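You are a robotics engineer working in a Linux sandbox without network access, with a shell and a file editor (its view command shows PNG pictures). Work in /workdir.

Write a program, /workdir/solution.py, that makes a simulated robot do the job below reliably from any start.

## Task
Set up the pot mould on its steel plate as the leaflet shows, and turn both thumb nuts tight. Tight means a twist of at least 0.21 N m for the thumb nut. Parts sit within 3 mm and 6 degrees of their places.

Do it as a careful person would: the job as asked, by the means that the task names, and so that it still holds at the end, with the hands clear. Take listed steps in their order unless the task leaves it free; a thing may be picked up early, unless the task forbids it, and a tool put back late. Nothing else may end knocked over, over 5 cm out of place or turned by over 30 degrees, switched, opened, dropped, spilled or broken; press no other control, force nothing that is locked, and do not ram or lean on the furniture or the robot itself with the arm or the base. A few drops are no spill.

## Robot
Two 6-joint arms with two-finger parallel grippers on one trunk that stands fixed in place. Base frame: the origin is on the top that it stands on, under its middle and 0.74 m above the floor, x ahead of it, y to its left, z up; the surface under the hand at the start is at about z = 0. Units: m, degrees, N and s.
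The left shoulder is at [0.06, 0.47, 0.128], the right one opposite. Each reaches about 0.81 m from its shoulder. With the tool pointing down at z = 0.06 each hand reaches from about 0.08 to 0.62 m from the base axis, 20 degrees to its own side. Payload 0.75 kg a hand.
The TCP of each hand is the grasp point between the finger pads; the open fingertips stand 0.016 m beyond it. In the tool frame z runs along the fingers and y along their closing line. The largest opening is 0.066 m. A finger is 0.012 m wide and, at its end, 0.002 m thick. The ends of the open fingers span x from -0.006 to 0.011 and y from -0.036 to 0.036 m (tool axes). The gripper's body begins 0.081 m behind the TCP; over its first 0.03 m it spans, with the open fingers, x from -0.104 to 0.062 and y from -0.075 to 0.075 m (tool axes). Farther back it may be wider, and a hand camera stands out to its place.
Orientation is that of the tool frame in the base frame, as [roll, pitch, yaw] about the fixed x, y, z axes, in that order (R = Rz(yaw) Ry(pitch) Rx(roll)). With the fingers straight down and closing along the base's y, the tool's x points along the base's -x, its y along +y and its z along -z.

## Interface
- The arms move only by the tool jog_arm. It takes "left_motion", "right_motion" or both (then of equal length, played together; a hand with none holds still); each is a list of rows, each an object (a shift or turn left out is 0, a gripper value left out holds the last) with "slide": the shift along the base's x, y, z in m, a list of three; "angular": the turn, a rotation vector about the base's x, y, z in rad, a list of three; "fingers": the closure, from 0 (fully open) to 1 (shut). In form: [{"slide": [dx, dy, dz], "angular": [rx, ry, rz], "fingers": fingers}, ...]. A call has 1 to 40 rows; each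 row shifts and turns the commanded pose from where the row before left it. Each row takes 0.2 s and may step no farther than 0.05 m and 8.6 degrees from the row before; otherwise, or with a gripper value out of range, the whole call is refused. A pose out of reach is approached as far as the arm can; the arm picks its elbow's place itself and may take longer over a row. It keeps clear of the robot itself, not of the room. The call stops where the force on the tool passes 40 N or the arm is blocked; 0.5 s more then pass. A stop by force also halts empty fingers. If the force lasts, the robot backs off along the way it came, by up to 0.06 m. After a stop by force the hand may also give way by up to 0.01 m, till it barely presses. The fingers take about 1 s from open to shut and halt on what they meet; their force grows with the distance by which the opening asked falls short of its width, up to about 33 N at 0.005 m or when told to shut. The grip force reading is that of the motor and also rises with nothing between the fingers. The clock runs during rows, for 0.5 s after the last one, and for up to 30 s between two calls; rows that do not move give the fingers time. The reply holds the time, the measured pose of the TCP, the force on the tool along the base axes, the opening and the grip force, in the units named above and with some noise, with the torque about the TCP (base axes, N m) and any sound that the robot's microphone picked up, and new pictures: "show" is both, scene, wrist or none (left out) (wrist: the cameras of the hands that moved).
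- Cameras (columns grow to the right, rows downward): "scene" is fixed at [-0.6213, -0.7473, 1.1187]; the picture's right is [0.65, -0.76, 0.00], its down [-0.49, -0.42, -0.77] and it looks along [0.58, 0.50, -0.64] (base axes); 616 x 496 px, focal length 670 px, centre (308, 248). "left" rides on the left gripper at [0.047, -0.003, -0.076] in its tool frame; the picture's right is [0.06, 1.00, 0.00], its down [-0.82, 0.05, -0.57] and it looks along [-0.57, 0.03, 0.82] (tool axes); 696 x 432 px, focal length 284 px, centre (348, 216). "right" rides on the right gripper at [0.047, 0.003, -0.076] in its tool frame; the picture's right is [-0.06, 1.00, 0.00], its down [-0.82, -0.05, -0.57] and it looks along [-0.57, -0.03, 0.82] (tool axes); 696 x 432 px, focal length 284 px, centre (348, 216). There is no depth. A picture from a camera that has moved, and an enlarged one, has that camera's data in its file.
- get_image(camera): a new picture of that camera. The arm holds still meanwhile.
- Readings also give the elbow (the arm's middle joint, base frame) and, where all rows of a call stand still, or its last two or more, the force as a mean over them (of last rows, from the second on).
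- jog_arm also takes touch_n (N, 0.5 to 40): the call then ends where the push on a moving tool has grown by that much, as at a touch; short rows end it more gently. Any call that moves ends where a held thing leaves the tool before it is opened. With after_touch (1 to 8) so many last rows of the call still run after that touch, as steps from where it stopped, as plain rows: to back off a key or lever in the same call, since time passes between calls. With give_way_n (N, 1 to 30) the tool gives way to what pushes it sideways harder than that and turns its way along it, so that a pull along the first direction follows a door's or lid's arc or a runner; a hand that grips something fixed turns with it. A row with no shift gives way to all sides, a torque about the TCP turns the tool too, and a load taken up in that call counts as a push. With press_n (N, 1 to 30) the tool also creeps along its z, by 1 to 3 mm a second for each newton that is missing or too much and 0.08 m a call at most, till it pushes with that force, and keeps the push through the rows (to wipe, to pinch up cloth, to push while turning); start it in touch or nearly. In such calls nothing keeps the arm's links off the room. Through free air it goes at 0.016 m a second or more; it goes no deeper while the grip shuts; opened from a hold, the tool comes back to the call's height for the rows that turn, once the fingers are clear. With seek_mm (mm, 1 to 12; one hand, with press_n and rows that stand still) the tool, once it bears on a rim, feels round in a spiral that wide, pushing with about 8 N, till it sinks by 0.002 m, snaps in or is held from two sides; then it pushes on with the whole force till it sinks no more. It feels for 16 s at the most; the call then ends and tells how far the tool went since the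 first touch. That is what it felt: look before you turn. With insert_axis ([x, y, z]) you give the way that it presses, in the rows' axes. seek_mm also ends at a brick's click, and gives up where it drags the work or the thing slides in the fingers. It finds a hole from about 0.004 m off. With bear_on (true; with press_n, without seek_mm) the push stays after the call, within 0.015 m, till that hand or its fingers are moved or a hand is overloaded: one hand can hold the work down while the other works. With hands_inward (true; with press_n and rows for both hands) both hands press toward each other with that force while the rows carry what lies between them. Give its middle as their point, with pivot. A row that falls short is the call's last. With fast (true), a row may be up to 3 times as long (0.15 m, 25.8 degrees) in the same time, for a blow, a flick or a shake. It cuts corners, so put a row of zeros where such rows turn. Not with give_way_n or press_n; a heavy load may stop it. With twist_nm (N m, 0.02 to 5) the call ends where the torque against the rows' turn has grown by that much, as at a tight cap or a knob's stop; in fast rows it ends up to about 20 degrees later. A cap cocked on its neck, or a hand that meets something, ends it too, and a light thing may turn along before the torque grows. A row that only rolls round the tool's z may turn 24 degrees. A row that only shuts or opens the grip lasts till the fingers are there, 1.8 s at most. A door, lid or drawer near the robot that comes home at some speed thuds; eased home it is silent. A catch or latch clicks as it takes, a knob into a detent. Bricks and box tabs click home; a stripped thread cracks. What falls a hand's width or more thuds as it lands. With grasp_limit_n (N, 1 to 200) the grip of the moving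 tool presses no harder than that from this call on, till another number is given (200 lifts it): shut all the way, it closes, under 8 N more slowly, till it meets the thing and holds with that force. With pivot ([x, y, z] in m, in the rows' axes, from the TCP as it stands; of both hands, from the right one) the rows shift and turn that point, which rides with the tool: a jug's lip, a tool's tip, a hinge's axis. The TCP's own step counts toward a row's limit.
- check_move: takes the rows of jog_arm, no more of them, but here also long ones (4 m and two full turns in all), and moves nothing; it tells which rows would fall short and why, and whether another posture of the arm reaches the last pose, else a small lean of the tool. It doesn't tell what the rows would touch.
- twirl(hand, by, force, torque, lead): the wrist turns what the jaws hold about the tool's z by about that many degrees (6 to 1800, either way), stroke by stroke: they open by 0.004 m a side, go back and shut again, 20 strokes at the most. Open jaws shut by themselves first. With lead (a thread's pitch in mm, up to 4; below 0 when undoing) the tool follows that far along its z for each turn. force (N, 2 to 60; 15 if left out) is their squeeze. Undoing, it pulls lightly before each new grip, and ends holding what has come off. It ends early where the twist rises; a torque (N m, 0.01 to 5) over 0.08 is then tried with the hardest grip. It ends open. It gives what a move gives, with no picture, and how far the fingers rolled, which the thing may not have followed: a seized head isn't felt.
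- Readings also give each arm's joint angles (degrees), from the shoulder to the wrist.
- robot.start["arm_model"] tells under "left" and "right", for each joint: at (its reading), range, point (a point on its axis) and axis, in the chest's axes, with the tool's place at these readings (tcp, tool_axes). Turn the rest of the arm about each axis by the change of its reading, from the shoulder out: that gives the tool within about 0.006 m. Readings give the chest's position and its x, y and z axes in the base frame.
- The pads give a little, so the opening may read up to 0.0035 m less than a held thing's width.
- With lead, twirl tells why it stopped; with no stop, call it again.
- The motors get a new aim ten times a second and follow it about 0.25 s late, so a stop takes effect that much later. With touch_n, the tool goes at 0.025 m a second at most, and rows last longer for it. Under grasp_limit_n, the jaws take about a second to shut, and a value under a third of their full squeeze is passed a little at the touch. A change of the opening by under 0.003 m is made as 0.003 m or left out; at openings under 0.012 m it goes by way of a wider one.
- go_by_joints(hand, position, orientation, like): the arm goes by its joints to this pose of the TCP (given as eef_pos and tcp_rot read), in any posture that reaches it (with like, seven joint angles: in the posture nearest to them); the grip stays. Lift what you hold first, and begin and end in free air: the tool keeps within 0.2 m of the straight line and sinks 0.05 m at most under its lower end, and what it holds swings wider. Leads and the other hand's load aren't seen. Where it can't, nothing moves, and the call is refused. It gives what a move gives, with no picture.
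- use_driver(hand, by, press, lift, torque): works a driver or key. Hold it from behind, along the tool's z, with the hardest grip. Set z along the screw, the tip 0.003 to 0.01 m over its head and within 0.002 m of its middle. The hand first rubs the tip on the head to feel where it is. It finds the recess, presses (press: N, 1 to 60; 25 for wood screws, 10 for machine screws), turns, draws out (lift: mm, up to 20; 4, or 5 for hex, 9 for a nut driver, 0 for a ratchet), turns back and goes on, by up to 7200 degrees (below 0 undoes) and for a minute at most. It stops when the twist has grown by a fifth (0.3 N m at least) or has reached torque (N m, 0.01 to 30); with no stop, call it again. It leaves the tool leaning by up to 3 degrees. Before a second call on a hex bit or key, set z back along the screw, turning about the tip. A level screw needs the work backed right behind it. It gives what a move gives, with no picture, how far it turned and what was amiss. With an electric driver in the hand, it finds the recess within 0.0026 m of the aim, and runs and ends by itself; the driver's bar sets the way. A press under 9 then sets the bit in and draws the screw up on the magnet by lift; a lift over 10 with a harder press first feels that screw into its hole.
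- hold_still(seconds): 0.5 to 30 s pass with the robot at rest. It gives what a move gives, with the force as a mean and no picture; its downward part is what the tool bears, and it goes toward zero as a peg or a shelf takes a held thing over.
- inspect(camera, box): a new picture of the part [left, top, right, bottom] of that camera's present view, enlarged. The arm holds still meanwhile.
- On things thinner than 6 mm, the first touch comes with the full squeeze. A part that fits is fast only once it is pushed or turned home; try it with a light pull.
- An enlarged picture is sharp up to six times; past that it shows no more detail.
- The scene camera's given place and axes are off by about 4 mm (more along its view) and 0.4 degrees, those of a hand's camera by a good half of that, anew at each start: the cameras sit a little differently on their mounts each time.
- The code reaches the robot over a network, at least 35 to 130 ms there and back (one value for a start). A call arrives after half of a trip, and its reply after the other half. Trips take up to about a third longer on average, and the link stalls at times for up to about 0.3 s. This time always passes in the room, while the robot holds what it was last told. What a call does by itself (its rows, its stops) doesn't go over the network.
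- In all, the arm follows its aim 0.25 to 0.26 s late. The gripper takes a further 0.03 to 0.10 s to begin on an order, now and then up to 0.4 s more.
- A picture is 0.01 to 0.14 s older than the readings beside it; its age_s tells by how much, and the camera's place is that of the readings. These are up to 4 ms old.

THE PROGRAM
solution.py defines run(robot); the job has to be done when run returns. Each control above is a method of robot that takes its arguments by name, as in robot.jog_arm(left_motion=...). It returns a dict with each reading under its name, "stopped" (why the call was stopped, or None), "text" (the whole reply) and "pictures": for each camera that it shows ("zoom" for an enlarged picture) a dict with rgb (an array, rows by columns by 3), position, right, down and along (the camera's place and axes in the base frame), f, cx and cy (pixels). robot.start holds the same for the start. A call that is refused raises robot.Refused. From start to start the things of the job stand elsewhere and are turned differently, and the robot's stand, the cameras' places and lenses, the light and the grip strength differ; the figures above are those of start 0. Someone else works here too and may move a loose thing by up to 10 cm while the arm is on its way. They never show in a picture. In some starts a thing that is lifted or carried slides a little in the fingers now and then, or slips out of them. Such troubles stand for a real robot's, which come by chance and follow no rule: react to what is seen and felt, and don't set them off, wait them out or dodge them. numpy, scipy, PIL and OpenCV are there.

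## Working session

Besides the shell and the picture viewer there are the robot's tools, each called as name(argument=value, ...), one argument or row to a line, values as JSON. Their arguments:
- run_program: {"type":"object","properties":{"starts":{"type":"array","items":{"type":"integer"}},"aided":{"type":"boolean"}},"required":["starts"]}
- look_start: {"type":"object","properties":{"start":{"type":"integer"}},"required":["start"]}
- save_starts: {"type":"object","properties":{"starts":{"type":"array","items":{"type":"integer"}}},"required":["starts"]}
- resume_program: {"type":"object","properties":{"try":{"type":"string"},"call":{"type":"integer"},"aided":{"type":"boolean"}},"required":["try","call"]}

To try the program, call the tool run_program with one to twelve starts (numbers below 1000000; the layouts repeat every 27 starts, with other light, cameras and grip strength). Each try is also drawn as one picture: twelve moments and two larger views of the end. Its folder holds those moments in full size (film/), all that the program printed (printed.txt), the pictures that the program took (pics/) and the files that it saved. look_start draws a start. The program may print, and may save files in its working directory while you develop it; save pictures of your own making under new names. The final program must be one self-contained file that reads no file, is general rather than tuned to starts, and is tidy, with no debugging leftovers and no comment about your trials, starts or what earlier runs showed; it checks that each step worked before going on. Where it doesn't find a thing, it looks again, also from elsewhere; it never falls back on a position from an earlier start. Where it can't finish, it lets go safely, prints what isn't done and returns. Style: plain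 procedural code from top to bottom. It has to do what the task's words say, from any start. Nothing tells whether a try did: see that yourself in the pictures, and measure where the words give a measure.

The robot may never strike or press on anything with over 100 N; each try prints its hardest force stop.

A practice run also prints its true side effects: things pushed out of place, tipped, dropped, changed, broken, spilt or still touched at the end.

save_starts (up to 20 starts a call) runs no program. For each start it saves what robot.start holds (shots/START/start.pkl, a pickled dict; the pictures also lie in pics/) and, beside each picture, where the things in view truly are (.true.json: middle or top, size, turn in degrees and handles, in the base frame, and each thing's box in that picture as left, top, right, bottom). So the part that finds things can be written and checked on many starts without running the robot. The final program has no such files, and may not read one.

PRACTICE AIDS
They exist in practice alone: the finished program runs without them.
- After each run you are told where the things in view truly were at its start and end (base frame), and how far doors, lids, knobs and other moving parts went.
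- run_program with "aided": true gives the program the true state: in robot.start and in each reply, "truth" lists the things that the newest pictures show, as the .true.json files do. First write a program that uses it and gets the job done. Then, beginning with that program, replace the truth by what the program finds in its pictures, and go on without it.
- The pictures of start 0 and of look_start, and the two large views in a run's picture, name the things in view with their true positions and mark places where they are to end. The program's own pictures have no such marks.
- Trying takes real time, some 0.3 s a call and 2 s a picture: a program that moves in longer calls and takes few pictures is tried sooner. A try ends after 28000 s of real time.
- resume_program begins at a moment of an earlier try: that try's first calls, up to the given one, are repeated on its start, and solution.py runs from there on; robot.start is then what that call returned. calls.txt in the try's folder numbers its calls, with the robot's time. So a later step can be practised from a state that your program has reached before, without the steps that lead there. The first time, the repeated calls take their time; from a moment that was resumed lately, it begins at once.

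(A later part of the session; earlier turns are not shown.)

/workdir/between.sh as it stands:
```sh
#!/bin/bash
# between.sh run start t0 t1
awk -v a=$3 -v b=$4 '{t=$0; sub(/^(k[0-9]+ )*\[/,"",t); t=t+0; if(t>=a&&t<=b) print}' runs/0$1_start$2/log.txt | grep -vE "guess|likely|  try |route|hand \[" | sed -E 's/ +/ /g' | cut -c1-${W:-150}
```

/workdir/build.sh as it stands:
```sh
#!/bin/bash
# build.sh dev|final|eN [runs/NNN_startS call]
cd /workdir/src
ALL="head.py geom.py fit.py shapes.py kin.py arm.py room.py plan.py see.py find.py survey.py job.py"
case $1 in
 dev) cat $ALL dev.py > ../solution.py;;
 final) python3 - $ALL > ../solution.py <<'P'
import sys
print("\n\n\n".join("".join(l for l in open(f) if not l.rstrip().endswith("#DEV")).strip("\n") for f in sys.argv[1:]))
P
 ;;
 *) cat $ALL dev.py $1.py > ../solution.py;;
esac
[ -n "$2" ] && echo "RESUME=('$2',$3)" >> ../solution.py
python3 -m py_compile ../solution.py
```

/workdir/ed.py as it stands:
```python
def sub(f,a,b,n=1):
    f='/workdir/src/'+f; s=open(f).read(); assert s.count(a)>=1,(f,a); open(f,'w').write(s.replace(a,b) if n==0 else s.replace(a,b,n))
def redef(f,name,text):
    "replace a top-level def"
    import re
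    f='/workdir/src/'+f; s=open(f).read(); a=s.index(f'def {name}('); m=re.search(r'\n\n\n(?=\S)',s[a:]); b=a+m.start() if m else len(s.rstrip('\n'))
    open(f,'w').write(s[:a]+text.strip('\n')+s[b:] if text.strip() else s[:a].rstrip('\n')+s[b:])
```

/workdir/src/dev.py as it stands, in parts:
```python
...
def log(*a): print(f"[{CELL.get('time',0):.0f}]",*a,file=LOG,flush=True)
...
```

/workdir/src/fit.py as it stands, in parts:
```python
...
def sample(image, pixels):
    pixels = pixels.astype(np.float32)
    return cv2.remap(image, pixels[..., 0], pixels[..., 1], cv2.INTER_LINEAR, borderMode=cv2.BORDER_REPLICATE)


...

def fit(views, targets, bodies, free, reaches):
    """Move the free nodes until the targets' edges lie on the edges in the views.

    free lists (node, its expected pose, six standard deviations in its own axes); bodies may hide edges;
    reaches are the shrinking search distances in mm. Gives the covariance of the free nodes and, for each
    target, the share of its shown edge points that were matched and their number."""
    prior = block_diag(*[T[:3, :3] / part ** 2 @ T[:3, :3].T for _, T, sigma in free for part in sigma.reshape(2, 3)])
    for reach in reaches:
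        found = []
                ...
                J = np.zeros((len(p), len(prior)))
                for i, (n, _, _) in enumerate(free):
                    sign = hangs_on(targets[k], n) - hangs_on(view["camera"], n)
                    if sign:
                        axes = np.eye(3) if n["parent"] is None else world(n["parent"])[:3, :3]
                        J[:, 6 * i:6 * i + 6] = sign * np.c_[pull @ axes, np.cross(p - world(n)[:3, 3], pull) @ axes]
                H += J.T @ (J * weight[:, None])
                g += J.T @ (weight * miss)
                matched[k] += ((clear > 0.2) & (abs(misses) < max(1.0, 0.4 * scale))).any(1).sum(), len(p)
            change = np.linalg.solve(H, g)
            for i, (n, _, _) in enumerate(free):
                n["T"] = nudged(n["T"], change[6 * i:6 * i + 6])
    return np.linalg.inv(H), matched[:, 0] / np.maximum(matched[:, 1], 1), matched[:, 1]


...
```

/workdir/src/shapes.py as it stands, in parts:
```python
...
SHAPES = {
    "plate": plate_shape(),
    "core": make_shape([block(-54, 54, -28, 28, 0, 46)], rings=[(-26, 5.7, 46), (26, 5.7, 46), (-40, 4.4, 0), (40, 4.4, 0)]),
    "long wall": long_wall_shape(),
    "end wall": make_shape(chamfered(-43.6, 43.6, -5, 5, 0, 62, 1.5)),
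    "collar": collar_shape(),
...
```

View /workdir/v/a.png

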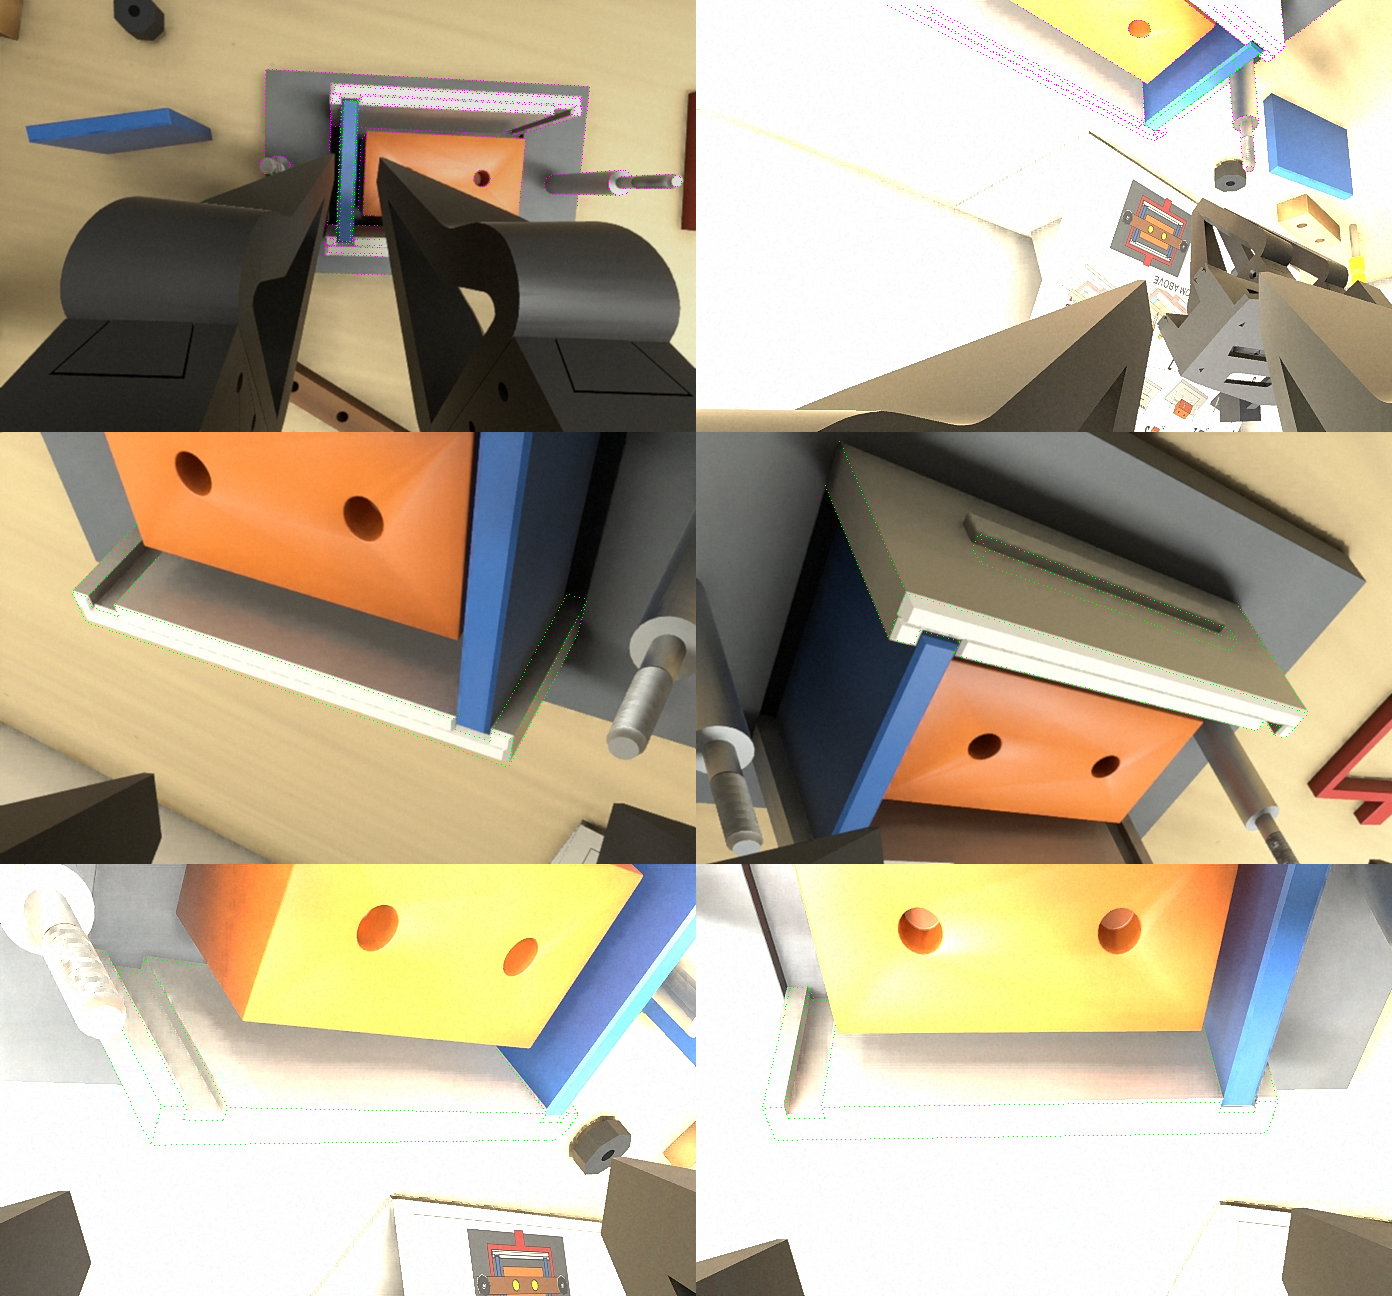

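```bash
cd /workdir; cat > t49.py <<'P'
import glob,cv2,numpy as np,os
rows=[]
for d in sorted(glob.glob('runs/0[34]*_start*')):
    fs={}
    for cam in('left','right','scene'):
        f=sorted(glob.glob(d+f'/pics/*_{cam}.png'))
        if len(f)<1: continue
        f=f[::max(len(f)//12,1)]
        fs[cam]=[ (cv2.imread(x).min(2)>=250).mean() for x in f]
    if len(fs)==3: rows.append((d,fs))
for d,fs in rows:
    m={k:np.median(v) for k,v in fs.items()}
    if max(m.values())>0.01 or max(max(v) for v in fs.values())>0.1: print(d,{k:(round(np.median(v),2),round(max(v),2)) for k,v in fs.items()})
print(len(rows))
P
python3 t49.py | sed 's/np.float64//g'; ls runs/048_start140/pics | head -30 | tr '\n' ' '; sed -n 1,175p src/find.py
```

```text
runs/038_start2 {'left': ((0.01), (0.02)), 'right': ((0.0), (0.0)), 'scene': ((0.0), (0.0))}
runs/048_start140 {'left': ((0.0), (0.0)), 'right': ((0.58), (0.63)), 'scene': ((0.0), (0.0))}
76
000_left.json 000_left.png 000_right.json 000_right.png 000_scene.json 000_scene.png 007_scene.json 007_scene.png 008_left.json 008_left.png 009_right.json 009_right.png 013_left.json 013_left.png 016_left.json 016_left.png 018_left.json 018_left.png 022_left.json 022_left.png 024_left.json 024_left.png 028_right.json 028_right.png 031_right.json 031_right.png 033_right.json 033_right.png 036_right.json 036_right.png # ---------------------------------------------------------------- finding things by colour and outline
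# A colour is log(red / green), log(blue / green) and log(green), each less that of the table.

COLOURS = {
    "table": ((-0.03, -0.05, -0.15), (0.03, 0.05, 0.15)),
    "leaflet": ((-0.17, 0.07, -1.3), (-0.01, 0.32, 0.8)),
    "plate": ((-0.18, 0.17, -0.7), (-0.07, 0.33, -0.15)),
    "collar": ((0.33, -0.16, -1.7), (0.95, 0.25, -0.35)),
    "core": ((0.17, -0.6, -1.3), (0.65, -0.12, 0.05)),
    "end wall": ((-0.8, 0.31, -1.3), (-0.14, 0.9, 0.15)),
    "bar": ((0.095, -0.27, -1.5), (0.3, 0.07, -0.33)),
    "holder": ((0.05, -0.24, -1.0), (0.18, -0.08, 0.14)),
    "long wall": ((-0.14, 0.07, -0.22), (-0.02, 0.26, 0.5)),
    "pin": ((-0.06, -1.4, -0.7), (0.2, -0.35, 0.45)),
    "nut": ((-0.16, -0.03, -1.7), (0.05, 0.31, -0.5)),
}
EITHER_WAY_UP = ("end wall", "collar", "bar")
RANDOM = np.random.default_rng(1)


def points_at(view, pixels, height):
    """Where the rays through these pixels come down to this height, or are 3 m long."""
    T = world(view["camera"])
    rays = np.c_[(pixels - view["centre"]) / view["f"], np.ones(len(pixels))] @ T[:3, :3].T
    return T[:3, 3] + rays * np.minimum((T[2, 3] - height) / np.maximum(-rays[:, 2], 1e-6), 3)[:, None]


def ground_in(view):
    """Where the rays through every fourth pixel meet the table's plane."""
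    columns, rows = view["size"] // 4
    return points_at(view, (np.mgrid[:columns, :rows].T.reshape(-1, 2) + 0.5) * view["size"] / (columns, rows) - 0.5, 0)


def full_mask(view, coarse, margin=0):
    mask = cv2.resize(np.uint8(coarse).reshape(view["size"][::-1] // 4), tuple(view["size"]), interpolation=cv2.INTER_NEAREST)
    return cv2.dilate(mask, np.ones((2 * margin + 1,) * 2, np.uint8)) > 0


def covered_by(view, bodies, margin):
    """The mask of the pixels that show these bodies, or lie within the margin of them."""
    return full_mask(view, hidden(world(view["camera"])[:3, 3], ground_in(view), bodies), margin)


def within_cell(points):
    return (points[:, 0] > -0.25) & (points[:, 0] < CELL["back limit"]) & (abs(points[:, 1]) < SIDE_WALL)


def colours_in(view):
    """Each pixel's colour, in thousandths, against that of the table nearby."""
    if "colours" not in view:
        red, green, blue = cv2.split(np.log(cv2.GaussianBlur(np.float32(view["rgb"]), (0, 0), 0.8) + 12))
        colour, ground = cv2.merge([red - green, blue - green, green]), ground_in(view)
        view["screened"], view["table"] = covered_by(view, view["robot"], 4), full_mask(view, within_cell(ground))
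        small, usable = colour[::4, ::4], (view["table"] & ~view["screened"])[::4, ::4]
        usable &= ~covered_by(view, standing()[1:], 0)[::4, ::4]
        warm = small[usable & (abs(small - (0.1, -0.28, 5.1)) < (0.2, 0.22, 0.9)).all(2)]
        warm = warm[warm[:, 1] <= np.percentile(warm[:, 1], 70)] if len(warm) > 50 else [(0.13, -0.3, 5.1)]
        table = np.median(warm, 0)
        for tolerance, blur in (((0.045, 0.075, 0.6), 25), ((0.035, 0.06, 0.3), 9)):
            wood = np.float32((abs(small - table) < tolerance).all(2) & usable)[..., None]
            share = cv2.GaussianBlur(wood, (0, 0), blur)[..., None]
            table = (cv2.GaussianBlur(small * wood, (0, 0), blur) + 0.01 * table) / (share + 0.01)
        view["colours"] = np.int16(1000 * (colour - cv2.resize(np.float32(table), tuple(view["size"]))))
    return view["colours"]


def has_colour(view, kind):
    low, high = (tuple(int(1000 * value) for value in corner) for corner in COLOURS[kind])
    return (cv2.inRange(colours_in(view), low, high) > 0) & ~view["screened"]


def outlined(view, mask):
    """The patches of the mask that are mostly bounded by edges, as a thing is and a glare on the table isn't."""
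    count, patches = cv2.connectedComponents(np.uint8(mask))
    rim = mask & (cv2.erode(np.uint8(mask), np.ones((3, 3), np.uint8)) == 0)
    sharp = np.bincount(patches[rim], (edge_field(view, 2).max(0)[rim] > 90) - 0.45, count) > 0
    return mask & sharp[patches]


def colour_fit(view, kind):
    """For each pixel 1 if it has this kind's colour, -1 if it has the table's, and else a little under 0."""
    own, table = has_colour(view, kind), has_colour(view, "table")
    own = outlined(view, own) if kind == "long wall" else own
    return np.float32(1.15) * own - np.float32(0.85) * (table & ~own) - np.float32(0.15) * ~view["screened"]


def colour_map(view, thing, on_others):
    """The colour's fit where no other thing accounts for it. With on_others the thing may lie on those of other colours."""
    match, others = colour_fit(view, thing["kind"]), standing(thing)[1:]
    alike = [other for other in others if not on_others or other["kind"] == thing["kind"]]
    alike += [node(pose((x, 0, 0)) @ other["T"], other["shape"]) for other in others if other["kind"] == "leaflet" for x in (0, -0.012)]
    match = np.where(covered_by(view, others, 1), np.maximum(match, 0), match) if on_others else match
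    return match * (view["table"] & ~covered_by(view, alike, 2))


def colour_scores(views, maps, shape, poses):
    """For each pose the area of the thing's colour that it covers, less a share of that round it, and its area in view."""
    scores, areas = np.zeros(len(poses)), np.zeros(len(poses))
    skin, faces, count = shape["skin"], shape["faces"], len(shape["skin"])
    points = np.float32(np.c_[np.r_[skin, skin + 0.5 * (skin - skin.mean(0))], np.ones(2 * count)].T)
    # The white walls show their colour best where they face up. Their sides take on that of the table.
    lit = np.where(poses[:, 2, :3] @ faces.T > 0.5 * np.linalg.norm(faces, axis=1), 1, 0.2) if shape is SHAPES["long wall"] else 1
    for view, match in zip(views, maps):
        seen = inv(world(view["camera"]))[:3] @ poses
        eyes = -(seen[:, None, :, 3] @ seen[:, :, :3])[:, 0]
        facing = np.maximum(eyes @ faces.T - (faces * skin).sum(1), 0) / np.linalg.norm(eyes - skin.mean(0), axis=1)[:, None]
        facing *= lit
        x, y, z = (np.float32(seen[:, k]) @ points for k in range(3))
        scale, (cx, cy) = np.float32(view["f"]) / np.maximum(z, 1e-3), np.float32(view["centre"])
        values = cv2.remap(match, cx + x * scale, cy + y * scale, cv2.INTER_LINEAR)
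        scores += (facing * (values[:, :count] - 0.7 * np.maximum(values[:, count:], 0))).sum(1)
        areas += (facing * (values[:, :count] != 0)).sum(1)
    return scores / 0.7, areas


def on_table(poses, shape):
    """The poses, raised or lowered till the shape touches the table."""
    poses[:, 2, 3] = -(poses[:, 2, :3] @ shape["corners"].T).min(1)
    return poses


def scattered(poses, shape, sigma, count):
    """So many poses round each of these, itself the first, and none in the table."""
    d = RANDOM.normal(size=(len(poses), count, 6)) * sigma * RANDOM.integers(2, size=(len(poses), count, 6))
    d[:, 0] = 0
    poses, d, middle = np.repeat(poses, count, 0), d.reshape(-1, 6), shape["skin"].mean(0)
    centres = poses[:, :3, :3] @ middle + poses[:, :3, 3] + d[:, :3]
    poses[:, :3, :3] = turn(d[:, 3:]) @ poses[:, :3, :3]
    poses[:, :3, 3] = centres - poses[:, :3, :3] @ middle
    poses[:, 2, 3] = np.maximum(poses[:, 2, 3], on_table(poses.copy(), shape)[:, 2, 3])
    return poses


def likely_poses(views, maps, thing, fallen, around, within):
    """A few poses round a point in which the thing best covers patches of its colour: upright on the table, or fallen anyhow."""
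    shape, seeds = thing["shape"], []
    middle = shape["skin"].mean(0)
    rests = np.array(resting_turns() if fallen else [pose()])
    for view, match in zip(views, maps):
        pixels = np.argwhere(match > 0.3)[:, ::-1]
        count = min(8 * len(pixels), (9000 if fallen else 6000) // len(views))
        if count:
            poses = rests[RANDOM.integers(len(rests), size=count)]
            poses[:, :3, :3] = turn(np.outer(RANDOM.uniform(0, 2 * np.pi, count), (0, 0, 1))) @ poses[:, :3, :3]
            offsets = (on_table(poses, shape)[:, :3, :3] @ RANDOM.choice(shape["skin"], count)[..., None])[..., 0]
            poses[:, 2, 3] += fallen * RANDOM.choice([0, 0, 0, 0.013, 0.04, 0.07, 0.09], count)
            centres = points_at(view, pixels[RANDOM.integers(len(pixels), size=count)], poses[:, 2, 3] + offsets[:, 2])
            poses[:, :3, 3] = centres - offsets
            seeds += list(poses[np.hypot(*(centres[:, :2] - around[:2]).T) < within])
    if not seeds:
        return []
    seeds, best = np.array(seeds), []
    for T in seeds[np.argsort(-colour_scores(views, maps, shape, seeds)[0])][:600]:
        apart = [np.linalg.norm(carry(T, middle) - carry(other, middle)) > 0.8 * shape["radius"] for other in best]
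        if len(best) < 12 and apart.count(False) < (4 if fallen else 2):
            best.append(T)
    best = np.array(best)
    for scale in 0.72 ** np.arange(11):
        sigma = scale * np.r_[0.3 * shape["radius"] * np.array([1, 1, 0.5 * fallen]), 0.25 * fallen, 0.25 * fallen, 0.3]
        poses = scattered(best, shape, sigma, 60)
        scores = colour_scores(views, maps, shape, poses)[0].reshape(len(best), 60)
        best = poses[np.arange(len(best)) * 60 + scores.argmax(1)]
    scores, areas = colour_scores(views, maps, shape, best)
    log("   likely", thing["kind"], (scores * 1e4).round(1), (scores / (areas + 1e-9)).round(2))  #DEV
    return [best[k] for k in np.argsort(-scores) if scores[k] > max(0.12 * areas[k], 0.25 * scores.max(), 1e-5)]


def resting_turns():
    return [spin("x", angle) for angle in (0, 90, 180, 270)] + [spin("y", angle) for angle in (90, 270)]


def half_turn(shape, axis):
    """The pose that turns the shape half round about its middle."""
    middle = shape["middle"] * (0, 0, 1)
    return pose(middle) @ spin(axis, 180) @ pose(-middle)
```

```bash
cd /workdir; cat > t50.py <<'P'
import glob,cv2,numpy as np,os,sys,re
seen={}
for d in sorted(glob.glob('runs/0*_start*'))+sorted(glob.glob('shots/*')):
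    s=int(re.findall(r'(\d+)$',d)[0])
    if d.startswith('runs') and int(d[5:8])<35: continue
    if s in seen or not os.path.exists(d+'/pics/000_left.png'): continue
    if d.startswith('runs') and int(d[5:8]) not in (35,39,43,44,47,48) and int(d[5:8])<49: continue
    r=[]
    for cam in('left','right','scene'):
        im=cv2.imread(d+f'/pics/000_{cam}.png').astype(np.float32); g=im[...,1]
        noise=np.median(abs(g-cv2.GaussianBlur(g,(0,0),1.5)))
        l=np.log(g+25); sh=np.percentile(abs(cv2.Laplacian(cv2.GaussianBlur(l,(0,0),0.7),-1)),99.7)/np.percentile(abs(cv2.Laplacian(cv2.GaussianBlur(l,(0,0),2),-1)),99.7)
        r.append((np.percentile(g,70),(im.max(2)>=252).mean(),noise,sh,np.log(np.percentile(im[...,2],70)/np.percentile(im[...,0],70))))
    seen[s]=np.array(r)
S=np.array(list(seen)); A=np.array(list(seen.values())); print(len(S))
for k,n in enumerate(('bright','clip','noise','sharp','r/b')):
    for c,cs in (('hand',[0,1]),('scene',[2])):
        v=A[:,cs,k]; o=np.argsort(v.ravel()); ss=np.repeat(S,len(cs))
        print(n,c,np.percentile(v,[10,50,90]).round(2),'low',[(int(ss[i]),round(float(v.ravel()[i]),2)) for i in o[:4]],'high',[(int(ss[i]),round(float(v.ravel()[i]),2)) for i in o[-5:]])
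P
python3 t50.py; ls shots | tr '\n' ' '
```

```text
75
bright hand [136.8 162.  198.2] low [(89, 110.0), (73, 118.0), (104, 120.0), (6, 120.0)] high [(19, 220.0), (111, 227.0), (18, 227.0), (101, 232.0), (140, 255.0)]
bright scene [162.4 179.  197.2] low [(26, 141.0), (55, 151.0), (5, 151.0), (3, 153.0)] high [(148, 200.0), (121, 201.0), (152, 207.0), (72, 208.0), (70, 225.0)]
clip hand [0.   0.   0.16] low [(59, 0.0), (59, 0.0), (76, 0.0), (75, 0.0)] high [(19, 0.25), (101, 0.27), (111, 0.3), (18, 0.33), (140, 0.66)]
clip scene [0.   0.02 0.12] low [(91, 0.0), (17, 0.0), (21, 0.0), (3, 0.0)] high [(105, 0.16), (72, 0.16), (148, 0.17), (109, 0.17), (70, 0.3)]
noise hand [0.67 0.96 1.71] low [(101, 0.54), (18, 0.56), (108, 0.58), (14, 0.58)] high [(66, 1.92), (9, 1.93), (111, 1.94), (112, 1.97), (70, 2.07)]
noise scene [0.89 1.2  1.91] low [(87, 0.76), (54, 0.8), (10, 0.81), (5, 0.82)] high [(90, 1.96), (88, 1.97), (121, 1.98), (76, 2.14), (58, 2.17)]
sharp hand [3.57 5.11 6.77] low [(87, 3.25), (58, 3.29), (76, 3.32), (69, 3.32)] high [(76, 8.81), (73, 9.08), (70, 9.14), (106, 9.3), (83, 9.41)]
sharp scene [4.9  5.97 8.62] low [(101, 4.49), (125, 4.58), (13, 4.71), (126, 4.85)] high [(136, 9.18), (71, 9.19), (135, 9.29), (90, 9.32), (152, 9.88)]
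r/b hand [0.19 0.28 0.37] low [(70, -0.03), (140, 0.0), (67, 0.13), (108, 0.14)] high [(74, 0.39), (4, 0.4), (4, 0.45), (1, 0.45), (101, 0.49)]
r/b scene [0.19 0.28 0.39] low [(22, 0.13), (121, 0.14), (14, 0.14), (125, 0.16)] high [(0, 0.43), (97, 0.43), (4, 0.43), (9, 0.45), (107, 0.49)]
0 1 10 11 12 13 14 15 16 17 18 19 2 20 21 22 23 24 25 26 3 4 5 6 7 8 9 
```

save_starts(
  starts=[5000,5001,5002,5003,5004,5005,5006,5007,5008,5009,5010,5011,5012,5013,5014,5015,5016,5017,5018,5019],
)

```text
shots/5000: start.pkl, pics/000_scene.true.json, pics/000_right.true.json, pics/000_left.true.json
shots/5001: start.pkl, pics/000_scene.true.json, pics/000_right.true.json, pics/000_left.true.json
shots/5002: start.pkl, pics/000_scene.true.json, pics/000_right.true.json, pics/000_left.true.json
shots/5003: start.pkl, pics/000_scene.true.json, pics/000_right.true.json, pics/000_left.true.json
shots/5004: start.pkl, pics/000_scene.true.json, pics/000_right.true.json, pics/000_left.true.json
shots/5005: start.pkl, pics/000_scene.true.json, pics/000_right.true.json, pics/000_left.true.json
shots/5006: start.pkl, pics/000_scene.true.json, pics/000_right.true.json, pics/000_left.true.json
shots/5007: start.pkl, pics/000_scene.true.json, pics/000_right.true.json, pics/000_left.true.json
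shots/5008: start.pkl, pics/000_scene.true.json, pics/000_right.true.json, pics/000_left.true.json
shots/5009: start.pkl, pics/000_scene.true.json, pics/000_right.true.json, pics/000_left.true.json
shots/5010: start.pkl, pics/000_scene.true.json, pics/000_right.true.json, pics/000_left.true.json
shots/5011: start.pkl, pics/000_scene.true.json, pics/000_right.true.json, pics/000_left.true.json
shots/5012: start.pkl, pics/000_scene.true.json, pics/000_right.true.json, pics/000_left.true.json
shots/5013: start.pkl, pics/000_scene.true.json, pics/000_right.true.json, pics/000_left.true.json
shots/5014: start.pkl, pics/000_scene.true.json, pics/000_right.true.json, pics/000_left.true.json
shots/5015: start.pkl, pics/000_scene.true.json, pics/000_right.true.json, pics/000_left.true.json
shots/5016: start.pkl, pics/000_scene.true.json, pics/000_right.true.json, pics/000_left.true.json
shots/5017: start.pkl, pics/000_scene.true.json, pics/000_right.true.json, pics/000_left.true.json
shots/5018: start.pkl, pics/000_scene.true.json, pics/000_right.true.json, pics/000_left.true.json
shots/5019: start.pkl, pics/000_scene.true.json, pics/000_right.true.json, pics/000_left.true.json
```

save_starts(
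  starts=[5020,5021,5022,5023,5024,5025,5026,5027,5028,5029,5030,5031,5032,5033,5034,5035,5036,5037,5038,5039],
)

```text
shots/5020: start.pkl, pics/000_scene.true.json, pics/000_right.true.json, pics/000_left.true.json
shots/5021: start.pkl, pics/000_scene.true.json, pics/000_right.true.json, pics/000_left.true.json
shots/5022: start.pkl, pics/000_scene.true.json, pics/000_right.true.json, pics/000_left.true.json
shots/5023: start.pkl, pics/000_scene.true.json, pics/000_right.true.json, pics/000_left.true.json
shots/5024: start.pkl, pics/000_scene.true.json, pics/000_right.true.json, pics/000_left.true.json
shots/5025: start.pkl, pics/000_scene.true.json, pics/000_right.true.json, pics/000_left.true.json
shots/5026: start.pkl, pics/000_scene.true.json, pics/000_right.true.json, pics/000_left.true.json
shots/5027: start.pkl, pics/000_scene.true.json, pics/000_right.true.json, pics/000_left.true.json
shots/5028: start.pkl, pics/000_scene.true.json, pics/000_right.true.json, pics/000_left.true.json
shots/5029: start.pkl, pics/000_scene.true.json, pics/000_right.true.json, pics/000_left.true.json
shots/5030: start.pkl, pics/000_scene.true.json, pics/000_right.true.json, pics/000_left.true.json
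shots/5031: start.pkl, pics/000_scene.true.json, pics/000_right.true.json, pics/000_left.true.json
shots/5032: start.pkl, pics/000_scene.true.json, pics/000_right.true.json, pics/000_left.true.json
shots/5033: start.pkl, pics/000_scene.true.json, pics/000_right.true.json, pics/000_left.true.json
shots/5034: start.pkl, pics/000_scene.true.json, pics/000_right.true.json, pics/000_left.true.json
shots/5035: start.pkl, pics/000_scene.true.json, pics/000_right.true.json, pics/000_left.true.json
shots/5036: start.pkl, pics/000_scene.true.json, pics/000_right.true.json, pics/000_left.true.json
shots/5037: start.pkl, pics/000_scene.true.json, pics/000_right.true.json, pics/000_left.true.json
shots/5038: start.pkl, pics/000_scene.true.json, pics/000_right.true.json, pics/000_left.true.json
shots/5039: start.pkl, pics/000_scene.true.json, pics/000_right.true.json, pics/000_left.true.json
```

save_starts(
  starts=[5040,5041,5042,5043,5044,5045,5046,5047,5048,5049,5050,5051,5052,5053,5054,5055,5056,5057,5058,5059],
)

```text
shots/5040: start.pkl, pics/000_scene.true.json, pics/000_right.true.json, pics/000_left.true.json
shots/5041: start.pkl, pics/000_scene.true.json, pics/000_right.true.json, pics/000_left.true.json
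shots/5042: start.pkl, pics/000_scene.true.json, pics/000_right.true.json, pics/000_left.true.json
shots/5043: start.pkl, pics/000_scene.true.json, pics/000_right.true.json, pics/000_left.true.json
shots/5044: start.pkl, pics/000_scene.true.json, pics/000_right.true.json, pics/000_left.true.json
shots/5045: start.pkl, pics/000_scene.true.json, pics/000_right.true.json, pics/000_left.true.json
shots/5046: start.pkl, pics/000_scene.true.json, pics/000_right.true.json, pics/000_left.true.json
shots/5047: start.pkl, pics/000_scene.true.json, pics/000_right.true.json, pics/000_left.true.json
shots/5048: start.pkl, pics/000_scene.true.json, pics/000_right.true.json, pics/000_left.true.json
shots/5049: start.pkl, pics/000_scene.true.json, pics/000_right.true.json, pics/000_left.true.json
shots/5050: start.pkl, pics/000_scene.true.json, pics/000_right.true.json, pics/000_left.true.json
shots/5051: start.pkl, pics/000_scene.true.json, pics/000_right.true.json, pics/000_left.true.json
shots/5052: start.pkl, pics/000_scene.true.json, pics/000_right.true.json, pics/000_left.true.json
shots/5053: start.pkl, pics/000_scene.true.json, pics/000_right.true.json, pics/000_left.true.json
shots/5054: start.pkl, pics/000_scene.true.json, pics/000_right.true.json, pics/000_left.true.json
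shots/5055: start.pkl, pics/000_scene.true.json, pics/000_right.true.json, pics/000_left.true.json
shots/5056: start.pkl, pics/000_scene.true.json, pics/000_right.true.json, pics/000_left.true.json
shots/5057: start.pkl, pics/000_scene.true.json, pics/000_right.true.json, pics/000_left.true.json
shots/5058: start.pkl, pics/000_scene.true.json, pics/000_right.true.json, pics/000_left.true.json
shots/5059: start.pkl, pics/000_scene.true.json, pics/000_right.true.json, pics/000_left.true.json
```

save_starts(
  starts=[5060,5061,5062,5063,5064,5065,5066,5067,5068,5069,5070,5071,5072,5073,5074,5075,5076,5077,5078,5079],
)

```text
shots/5060: start.pkl, pics/000_scene.true.json, pics/000_right.true.json, pics/000_left.true.json
shots/5061: start.pkl, pics/000_scene.true.json, pics/000_right.true.json, pics/000_left.true.json
shots/5062: start.pkl, pics/000_scene.true.json, pics/000_right.true.json, pics/000_left.true.json
shots/5063: start.pkl, pics/000_scene.true.json, pics/000_right.true.json, pics/000_left.true.json
shots/5064: start.pkl, pics/000_scene.true.json, pics/000_right.true.json, pics/000_left.true.json
shots/5065: start.pkl, pics/000_scene.true.json, pics/000_right.true.json, pics/000_left.true.json
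shots/5066: start.pkl, pics/000_scene.true.json, pics/000_right.true.json, pics/000_left.true.json
shots/5067: start.pkl, pics/000_scene.true.json, pics/000_right.true.json, pics/000_left.true.json
shots/5068: start.pkl, pics/000_scene.true.json, pics/000_right.true.json, pics/000_left.true.json
shots/5069: start.pkl, pics/000_scene.true.json, pics/000_right.true.json, pics/000_left.true.json
shots/5070: start.pkl, pics/000_scene.true.json, pics/000_right.true.json, pics/000_left.true.json
shots/5071: start.pkl, pics/000_scene.true.json, pics/000_right.true.json, pics/000_left.true.json
shots/5072: start.pkl, pics/000_scene.true.json, pics/000_right.true.json, pics/000_left.true.json
shots/5073: start.pkl, pics/000_scene.true.json, pics/000_right.true.json, pics/000_left.true.json
shots/5074: start.pkl, pics/000_scene.true.json, pics/000_right.true.json, pics/000_left.true.json
shots/5075: start.pkl, pics/000_scene.true.json, pics/000_right.true.json, pics/000_left.true.json
shots/5076: start.pkl, pics/000_scene.true.json, pics/000_right.true.json, pics/000_left.true.json
shots/5077: start.pkl, pics/000_scene.true.json, pics/000_right.true.json, pics/000_left.true.json
shots/5078: start.pkl, pics/000_scene.true.json, pics/000_right.true.json, pics/000_left.true.json
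shots/5079: start.pkl, pics/000_scene.true.json, pics/000_right.true.json, pics/000_left.true.json
```

```bash
cd /workdir; python3 t50.py
```

```text
155
bright hand [135.9 162.  201. ] low [(5055, 108.0), (89, 110.0), (5058, 114.0), (5031, 118.0)] high [(5030, 241.0), (5020, 254.0), (5060, 254.0), (5032, 254.0), (140, 255.0)]
bright scene [159. 178. 196.] low [(26, 141.0), (5064, 143.0), (5000, 148.0), (5041, 150.0)] high [(152, 207.0), (72, 208.0), (5030, 212.0), (5010, 218.0), (70, 225.0)]
clip hand [0.   0.   0.16] low [(8, 0.0), (7, 0.0), (6, 0.0), (6, 0.0)] high [(5030, 0.36), (5032, 0.44), (5020, 0.45), (5060, 0.51), (140, 0.66)]
clip scene [0.   0.01 0.11] low [(91, 0.0), (17, 0.0), (21, 0.0), (3, 0.0)] high [(148, 0.17), (5030, 0.17), (109, 0.17), (5010, 0.21), (70, 0.3)]
noise hand [0.65 0.91 1.61] low [(5032, 0.49), (5020, 0.51), (101, 0.54), (5034, 0.55)] high [(9, 1.93), (111, 1.94), (112, 1.97), (5066, 2.03), (70, 2.07)]
noise scene [0.89 1.21 1.88] low [(5035, 0.69), (5028, 0.74), (87, 0.76), (5070, 0.77)] high [(88, 1.97), (121, 1.98), (5079, 2.12), (76, 2.14), (58, 2.17)]
sharp hand [3.58 5.07 6.61] low [(5034, 3.16), (5004, 3.18), (87, 3.25), (5019, 3.26)] high [(76, 8.81), (73, 9.08), (70, 9.14), (106, 9.3), (83, 9.41)]
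sharp scene [4.88 5.98 8.63] low [(5046, 4.43), (101, 4.49), (5036, 4.56), (125, 4.58)] high [(71, 9.19), (135, 9.29), (90, 9.32), (5027, 9.33), (152, 9.88)]
r/b hand [0.19 0.27 0.36] low [(70, -0.03), (140, 0.0), (5060, 0.04), (5006, 0.06)] high [(5008, 0.45), (1, 0.45), (5047, 0.46), (101, 0.49), (5014, 0.49)]
r/b scene [0.19 0.28 0.37] low [(22, 0.13), (121, 0.14), (5052, 0.14), (14, 0.14)] high [(97, 0.43), (4, 0.43), (9, 0.45), (5040, 0.47), (107, 0.49)]
```

```bash
cd /workdir; python3 - <<'P'
import cv2,numpy as np
rows=[]
for d in ['runs/048_start140','shots/5060','shots/5020','shots/5032','shots/5030','shots/5055']:
    ims=[cv2.resize(cv2.imread(f'{d}/pics/000_{c}.png'),(348,216),interpolation=cv2.INTER_AREA) for c in('left','right','scene')]
    rows.append(np.hstack(ims))
cv2.imwrite('v/a.png',np.vstack(rows))
P
```

```text
(no output)
```

View /workdir/v/a.png

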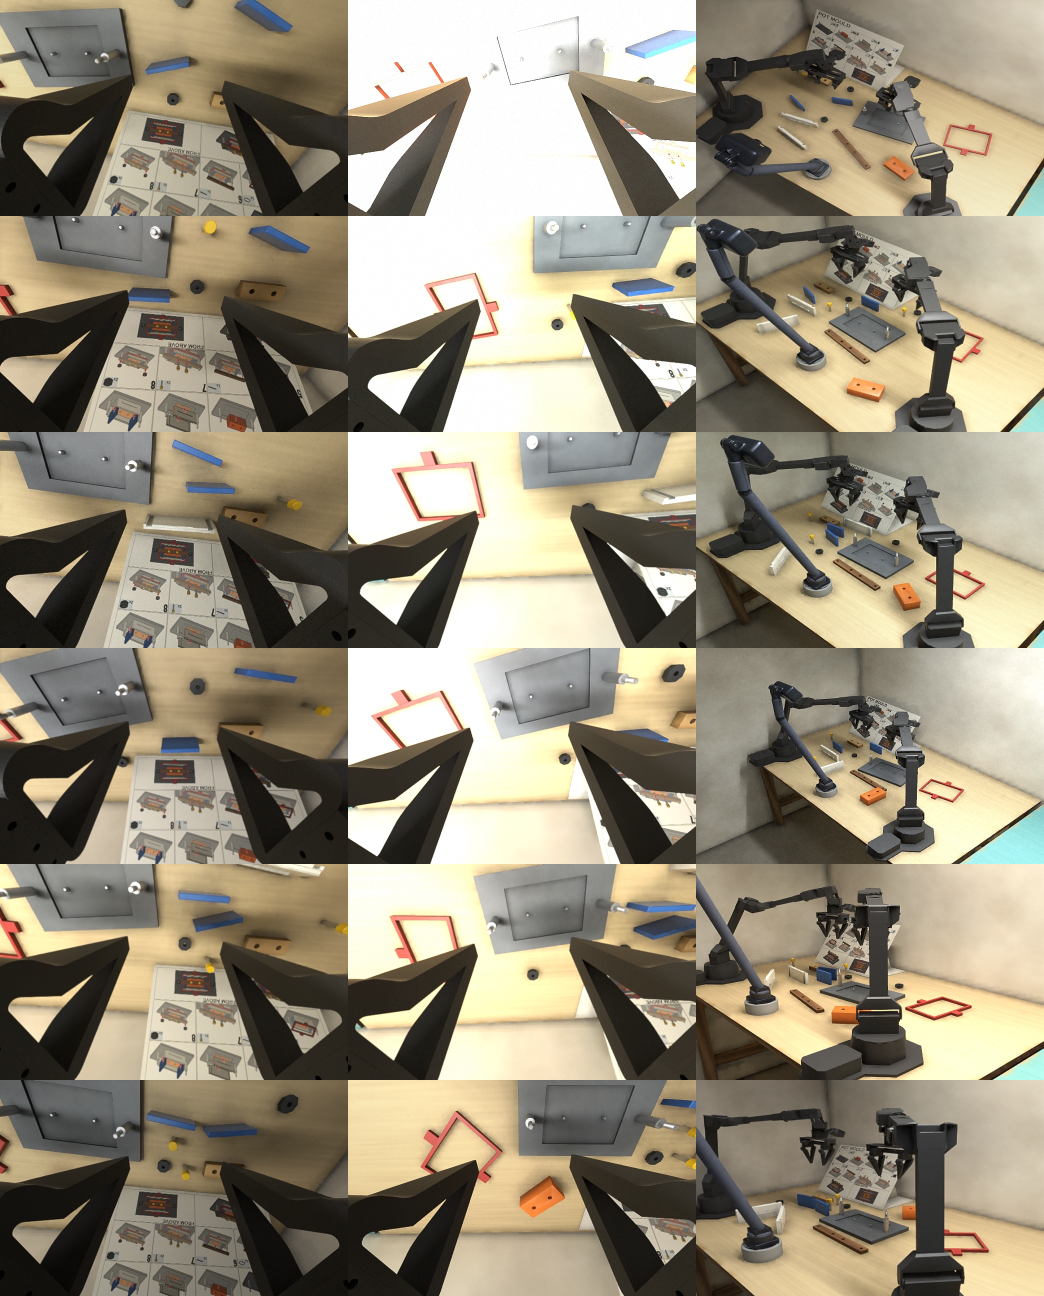

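```bash
cd /workdir; cat t26.py; cat t43.py; ./between.sh 48 140 100 290 | grep -E "try long|likely long|guess|CK" | cut -c1-150 | head -60
```

```text
import pickle,sys,glob,re
exec(open('solution.py').read().replace("LOG=open('log.txt','w')","LOG=sys.stdout"))
def load(run,n=None):
    n=n or max(int(re.search(r'ck(\d+)',f).group(1)) for f in glob.glob(f'runs/{run}/ck*.pkl'))
    a,t,c=pickle.load(open(f'runs/{run}/ck{n}.pkl','rb')); ARMS.update(a); THINGS[:]=t; CELL.update(c)
    for x in THINGS:
        x['shape']=SHAPES[x['kind']]
        for k,v in (('fell',False),('doubted',False),('tight',False),('failures',[]),('last',None)): x.setdefault(k,v)
    CELL.setdefault('side limit',0.58); [x.setdefault('trail',[]) for x in ARMS.values()]
exec(open('t26.py').read())
import json,time
from PIL import Image
def pic(run,n):
    f=glob.glob(f'runs/{run}/pics/{n:03d}_*.json')[0]; j=json.load(open(f)); j['rgb']=np.array(Image.open(f[:-4]+'png').convert('RGB')); return j
def scene(run,ck,first,side):
    load(run,ck); CELL['floor']=0
    arm=ARMS[side]; w=other_arm(arm); ps=[pic(run,first+k) for k in range(4) if glob.glob(f'runs/{run}/pics/{first+k:03d}_*.json')]
    for a,p in ((arm,ps[0]),(w,ps[1])):
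        a['trim']=pose(); update_arm(a,camera_pose(p)@inv(a['given mount']))
    return arm,w,[make_view(p,(arm,w)[k%2]['camera']) for k,p in enumerate(ps)]
def keep(view,targets,tag): pass
def show(views,targets,name):
    ims=[]
    for view in views:
        im=view['rgb'].copy(); bodies=all_bodies()
        for k,t in enumerate(targets):
            pts,tan=outline(view,t,bodies)
            if len(pts):
                for a in np.round(project(view,carry(world(t),pts))[0]).astype(int): im[a[1],a[0]]=((0,255,0),(255,0,255))[min(k,1)]
        ims.append(cv2.resize(im,(696,432)))
    Image.fromarray(np.concatenate([np.concatenate(ims[k:k+2],1) for k in range(0,len(ims),2)])).save(name)
if __name__=='__main__' and len(sys.argv)>1:
  for first in (705,713,719):
    arm,w,views=scene('043_start83',661,first,'left')
    part=arm['held']; part['T']=inv(pose((0,0,.017))@spin('y',36)@spin('x',180)@pose(-PAD)) if 0 else part['T']
    plate=CELL['plate']; mould=[plate]+[t for t in THINGS if t['parent'] is plate]; bodies=all_bodies()
    read=arm['hand']['T']; F=joint_frames('left',arm['q']); t0=time.time()
    dq=np.stack(np.meshgrid(ranged(7,.5),ranged(4,.5),ranged(5,1),indexing='ij'),-1).reshape(-1,3)
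    hands=np.array([tool_pose('left',arm['q']+np.r_[0,0,0,np.radians(d)])@inv(F[6])@read for d in dq])
    moves=read@np.linalg.inv(hands)
    sc=sum(edge_scores(views[0],t,bodies,moves@world(t),3,60)[0] for t in mould)
    print(first,'time',round(time.time()-t0,1),np.degrees(arm['q']).round())
    for i in np.argsort(-sc)[[0,1,2,20,100]]:
        arm['hand']['T']=hands[i]; r=fit(views[:1],mould,bodies,[(arm['hand'],hands[i],HAND_SPREAD*2)],[3,2,1.2])
        print(dq[i],round(sc[i]),fmt(gap(read,arm['hand']['T'])),round(r[1]@r[2]/r[2].sum(),2),r[2].sum(),round(r[1][0],2))
    arm['hand']['T']=read; r=fit(views[:1],mould,bodies,[(arm['hand'],read,HAND_SPREAD)],[3,2,1.2]); print('local',fmt(gap(read,arm['hand']['T'])),round(r[1]@r[2]/r[2].sum(),2),r[2].sum(),round(r[1][0],2))
k15 k16 k17 k18 [195] CK 77
[267] CK 110
[267] CK 110
k30 [283] CK 115
```

```bash
cd /workdir; python3 - <<'P'
from ed import *
sub('fit.py','''                matched[k] += ((clear > 0.2) & (abs(misses) < max(1.0, 0.4 * scale))).any(1).sum(), len(p)
''','''                met = ((clear > 0.2) & (abs(misses) < max(1.0, 0.4 * scale))).any(1)
                matched[k] += np.where(met, 1, 0.5 * washed_out(view, targets[k], pixels)).sum(), len(p)
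''')
sub('fit.py','''def fit(views, targets''','''def washed_out(view, body, pixels):
    """Which pixels are too bright to tell whether a white body has an edge there."""
    if body["shape"] is not SHAPES["long wall"]:
        return False
    return sample(view["tone"], pixels[:, None] + [(0, 0), (2, 2), (2, -2), (-2, 2), (-2, -2)]).min((1, 2)) > np.log(268)


def fit(views, targets''')
P
./build.sh dev; awk -F'[][]' '{t=$2+0} t>=100&&t<=290' runs/048_start140/log.txt | grep -E "try long|likely long|guess" | cut -c1-150 | head -60; grep -c . runs/048_start140/calls.txt; sed -n '108,116p' runs/048_start140/calls.txt | cut -c1-100
```

```text
[103]    likely long wall [51.6 50.  22.4 22.4 21.4 13.8 14.  14.8  8.4 17.3 21.  -1. ] [ 0.65  0.62  0.51  0.51  0.54  0.41  0.24  0.27  0.2   0.35  
[103]     try long wall 164.4 211.9   0.0 /  0.0   0.0 -78.6 0.54 642.0 [0.1]
[103]     try long wall 152.3 212.0   0.0 / -0.0  -0.0 101.4 0.44 722.0 [0.04]
[103]     try long wall 152.7 208.4   0.0 / -0.0  -0.0 101.3 0.42 694.0 [0.04]
[103]     try long wall 164.2 211.6   0.0 /  0.0   0.0 -78.6 0.54 639.0 [0.14]
[103]     try long wall 416.4 -371.7  -0.0 /  0.0   0.0 -122.4 0.11 596.0 [0.29]
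[103]     try long wall 414.5 -371.6  -0.0 / -0.0  -0.0  56.4 0.11 497.0 [0.25]
[103]     try long wall 411.7 -333.2   0.0 /  0.0  -0.0 -168.1 0.17 529.0 [0.24]
[103]     try long wall 415.8 -335.0   0.0 /  0.0   0.0   4.8 0.09 458.0 [0.11]
[103]     try long wall 408.6 -390.6   0.0 / -0.0   0.0 -140.1 0.09 550.0 [0.36]
[103]     try long wall 425.7 -393.6  -0.0 / -0.0  -0.0  38.7 0.13 478.0 [0.17]
[103]     try long wall 428.4 -367.2  -0.0 / -0.0  -0.0  70.8 0.08 536.0 [0.15]
[103]     try long wall 429.4 -362.3   0.0 / -0.0   0.0 -109.7 0.08 627.0 [0.19]
[103]     try long wall  60.4 180.8  -0.0 / -0.0  -0.0  89.1 0.18 513.0 [0.12]
[103]     try long wall  59.8 181.1  -0.0 /  0.0  -0.0 -91.2 0.19 452.0 [-0.15]
[103]    likely long wall [21.6 24.5 15.3 14.9 18.5  9.8 16.8 21.   8.8 12.4 17.3 18.4] [0.59 0.66 0.2  0.27 0.47 1.35 0.4  0.52 0.16 0.35 0.37 0.38]
[103]     try long wall 417.6 -344.7  -0.0 /  0.0   0.0 166.7 0.14 497.0 [0.14]
[103]     try long wall 426.9 -352.0  -0.0 / -0.0   0.0 -13.3 0.15 437.0 [0.2]
[103]     try long wall 407.5 -384.8  -0.0 /  0.0  -0.0 -137.3 0.1 562.0 [0.19]
[103]     try long wall 416.6 -375.7  -0.0 /  0.0  -0.0  47.3 0.11 478.0 [0.19]
[103]     try long wall 413.1 -388.5  -0.0 /  0.0   0.0 -137.8 0.09 555.0 [0.34]
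[103]     try long wall 427.1 -392.4  -0.0 / -0.0   0.0  41.9 0.1 485.0 [0.2]
[103]     try long wall 426.0 -314.2  -0.0 /  0.0   0.0  13.8 0.32 470.0 [-0.32]
[103]     try long wall 425.0 -316.0  -0.0 / -0.0  -0.0 -171.0 0.22 523.0 [-0.16]
[103]     try long wall 435.5 -374.1  -0.0 /  0.0   0.0  59.2 0.11 539.0 [0.12]
[103]     try long wall 422.0 -374.6  -0.0 /  0.0   0.0 -127.0 0.09 588.0 [0.19]
[103]     try long wall 424.6 -358.0  -0.0 /  0.0   0.0  53.2 0.09 544.0 [0.17]
[103]     try long wall 416.9 -366.4  -0.0 /  0.0   0.0 -123.4 0.11 609.0 [0.4]
[103]     try long wall 398.2 -334.7  -0.0 / -0.0  -0.0 -16.2 0.1 510.0 [0.22]
[103]     try long wall 403.8 -338.2   0.0 / -0.0  -0.0 162.9 0.11 506.0 [0.04]
[117]    likely long wall [26.9 22.2 23.  23.7  8.  11.7 12.6 12.   0.5  1.2  0.4  0. ] [0.28 0.37 0.37 0.36 0.13 0.18 0.31 0.39 1.43 0.03 0.69 0.  ]
[117]     try long wall  66.3 154.4  -0.0 /  0.0   0.0  79.7 0.25 652.0 [0.19]
[117]     try long wall  62.9 153.8   0.0 /  0.0  -0.0 -100.9 0.26 614.0 [0.09]
[117]     try long wall  49.3  86.6  -0.0 / -0.0  -0.0 -107.6 0.16 505.0 [0.16]
[117]     try long wall  46.9  87.9  -0.0 / -0.0  -0.0  72.0 0.15 536.0 [-0.18]
[117]     try long wall  66.9 181.2  -0.0 / -0.0   0.0  82.1 0.22 544.0 [0.09]
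[117]     try long wall  64.8 180.4  -0.0 /  0.0  -0.0 -95.0 0.21 468.0 [-0.1]
[117]     try long wall  52.9 178.4  -0.0 / -0.0   0.0  92.4 0.13 507.0 [0.13]
[117]     try long wall  52.4 179.3  -0.0 / -0.0  -0.0 -86.9 0.16 458.0 [-0.54]
[117]     try long wall 425.4 -347.2  -0.0 /  0.0   0.0 161.7 0.13 825.0 [0.06]
[117]     try long wall 416.8 -344.0   0.0 /  0.0  -0.0 -17.3 0.13 910.0 [-0.2]
[117]     try long wall 166.8 193.3   0.0 /  0.0  -0.0 -78.8 0.38 530.0 [-1.63]
[117]     try long wall 164.9 192.4   0.0 / -0.0  -0.0 101.4 0.36 597.0 [-0.58]
[117]     try long wall 406.3 -392.4  -0.0 /  0.0  -0.0 -142.2 0.11 931.0 [0.08]
[117]     try long wall 416.3 -398.0  -0.0 / -0.0  -0.0  37.4 0.11 730.0 [0.02]
[128]    likely long wall [36.4 36.1  4.2  6.1  0.   1.4  0.   0.5  0.   0.   0.   1.5] [0.29 0.29 0.07 0.15 0.   0.02 0.   0.21 0.   0.   0.   0.02]
[128]     try long wall  63.5 140.7   0.0 /  0.0  -0.0 -99.6 0.3 782.0 [0.1]
[128]     try long wall  60.6 138.4  -0.0 / -0.0  -0.0  80.5 0.28 807.0 [-0.18]
[128]    likely long wall [1.2 0.5 0.3 0.  0.  0.  0.  0.7 0.  5.9 7.8 0. ] [0.82 0.21 0.14 0.   0.   0.   0.   0.1  0.   0.37 0.3  0.  ]
[128]     try long wall 165.0 210.8   0.0 / -0.0   0.0 -78.6 0.4 492.0 [-0.21]
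[128]     try long wall 164.8 209.8  -0.0 /  0.0   0.0 101.9 0.3 547.0 [-0.11]
[128]     try long wall 162.6 210.9   0.0 /  0.0  -0.0 -78.3 0.51 580.0 [-260960.59]
[128]     try long wall 157.7 209.5  -0.0 / -0.0  -0.0 101.8 0.32 536.0 [-0.62]
[139]    likely long wall [50.3 50.3 23.9  0.3  0.   1.3  0.  14.3  0.   1.4  0.8 10. ] [0.35 0.35 0.23 0.31 0.   0.39 0.   0.11 0.   0.42 1.27 0.98]
[139]     try long wall  70.2 159.7   0.0 / -0.0   0.0 -99.8 0.43 844.0 [-0.05]
[139]     try long wall  67.3 156.1  -0.0 /  0.0   0.0  80.5 0.41 877.0 [0.]
[139]     try long wall  49.6  84.6  -0.0 /  0.0  -0.0 -107.8 0.16 653.0 [0.09]
[139]     try long wall  47.9  82.0  -0.0 /  0.0   0.0  72.1 0.17 701.0 [0.01]
[139]    likely long wall [1.3 1.7 0.1 0.1 0.2 0.  0.  0.  0.  0.  1.2 0. ] [0.47 0.32 0.05 0.07 0.14 0.   0.   0.   0.   0.   1.11 0.  ]
[139]     try long wall -283.4 -74.3   0.0 / -0.0   0.0 150.7 0.04 542.0 [-0.04]
1020
108 266.8 s jog_arm
109 266.9 s get_image
110 267.0 s inspect
111 270.4 s jog_arm
112 280.8 s jog_arm
113 282.9 s jog_arm
114 283.0 s inspect
115 285.7 s get_image
116 299.4 s jog_arm
```

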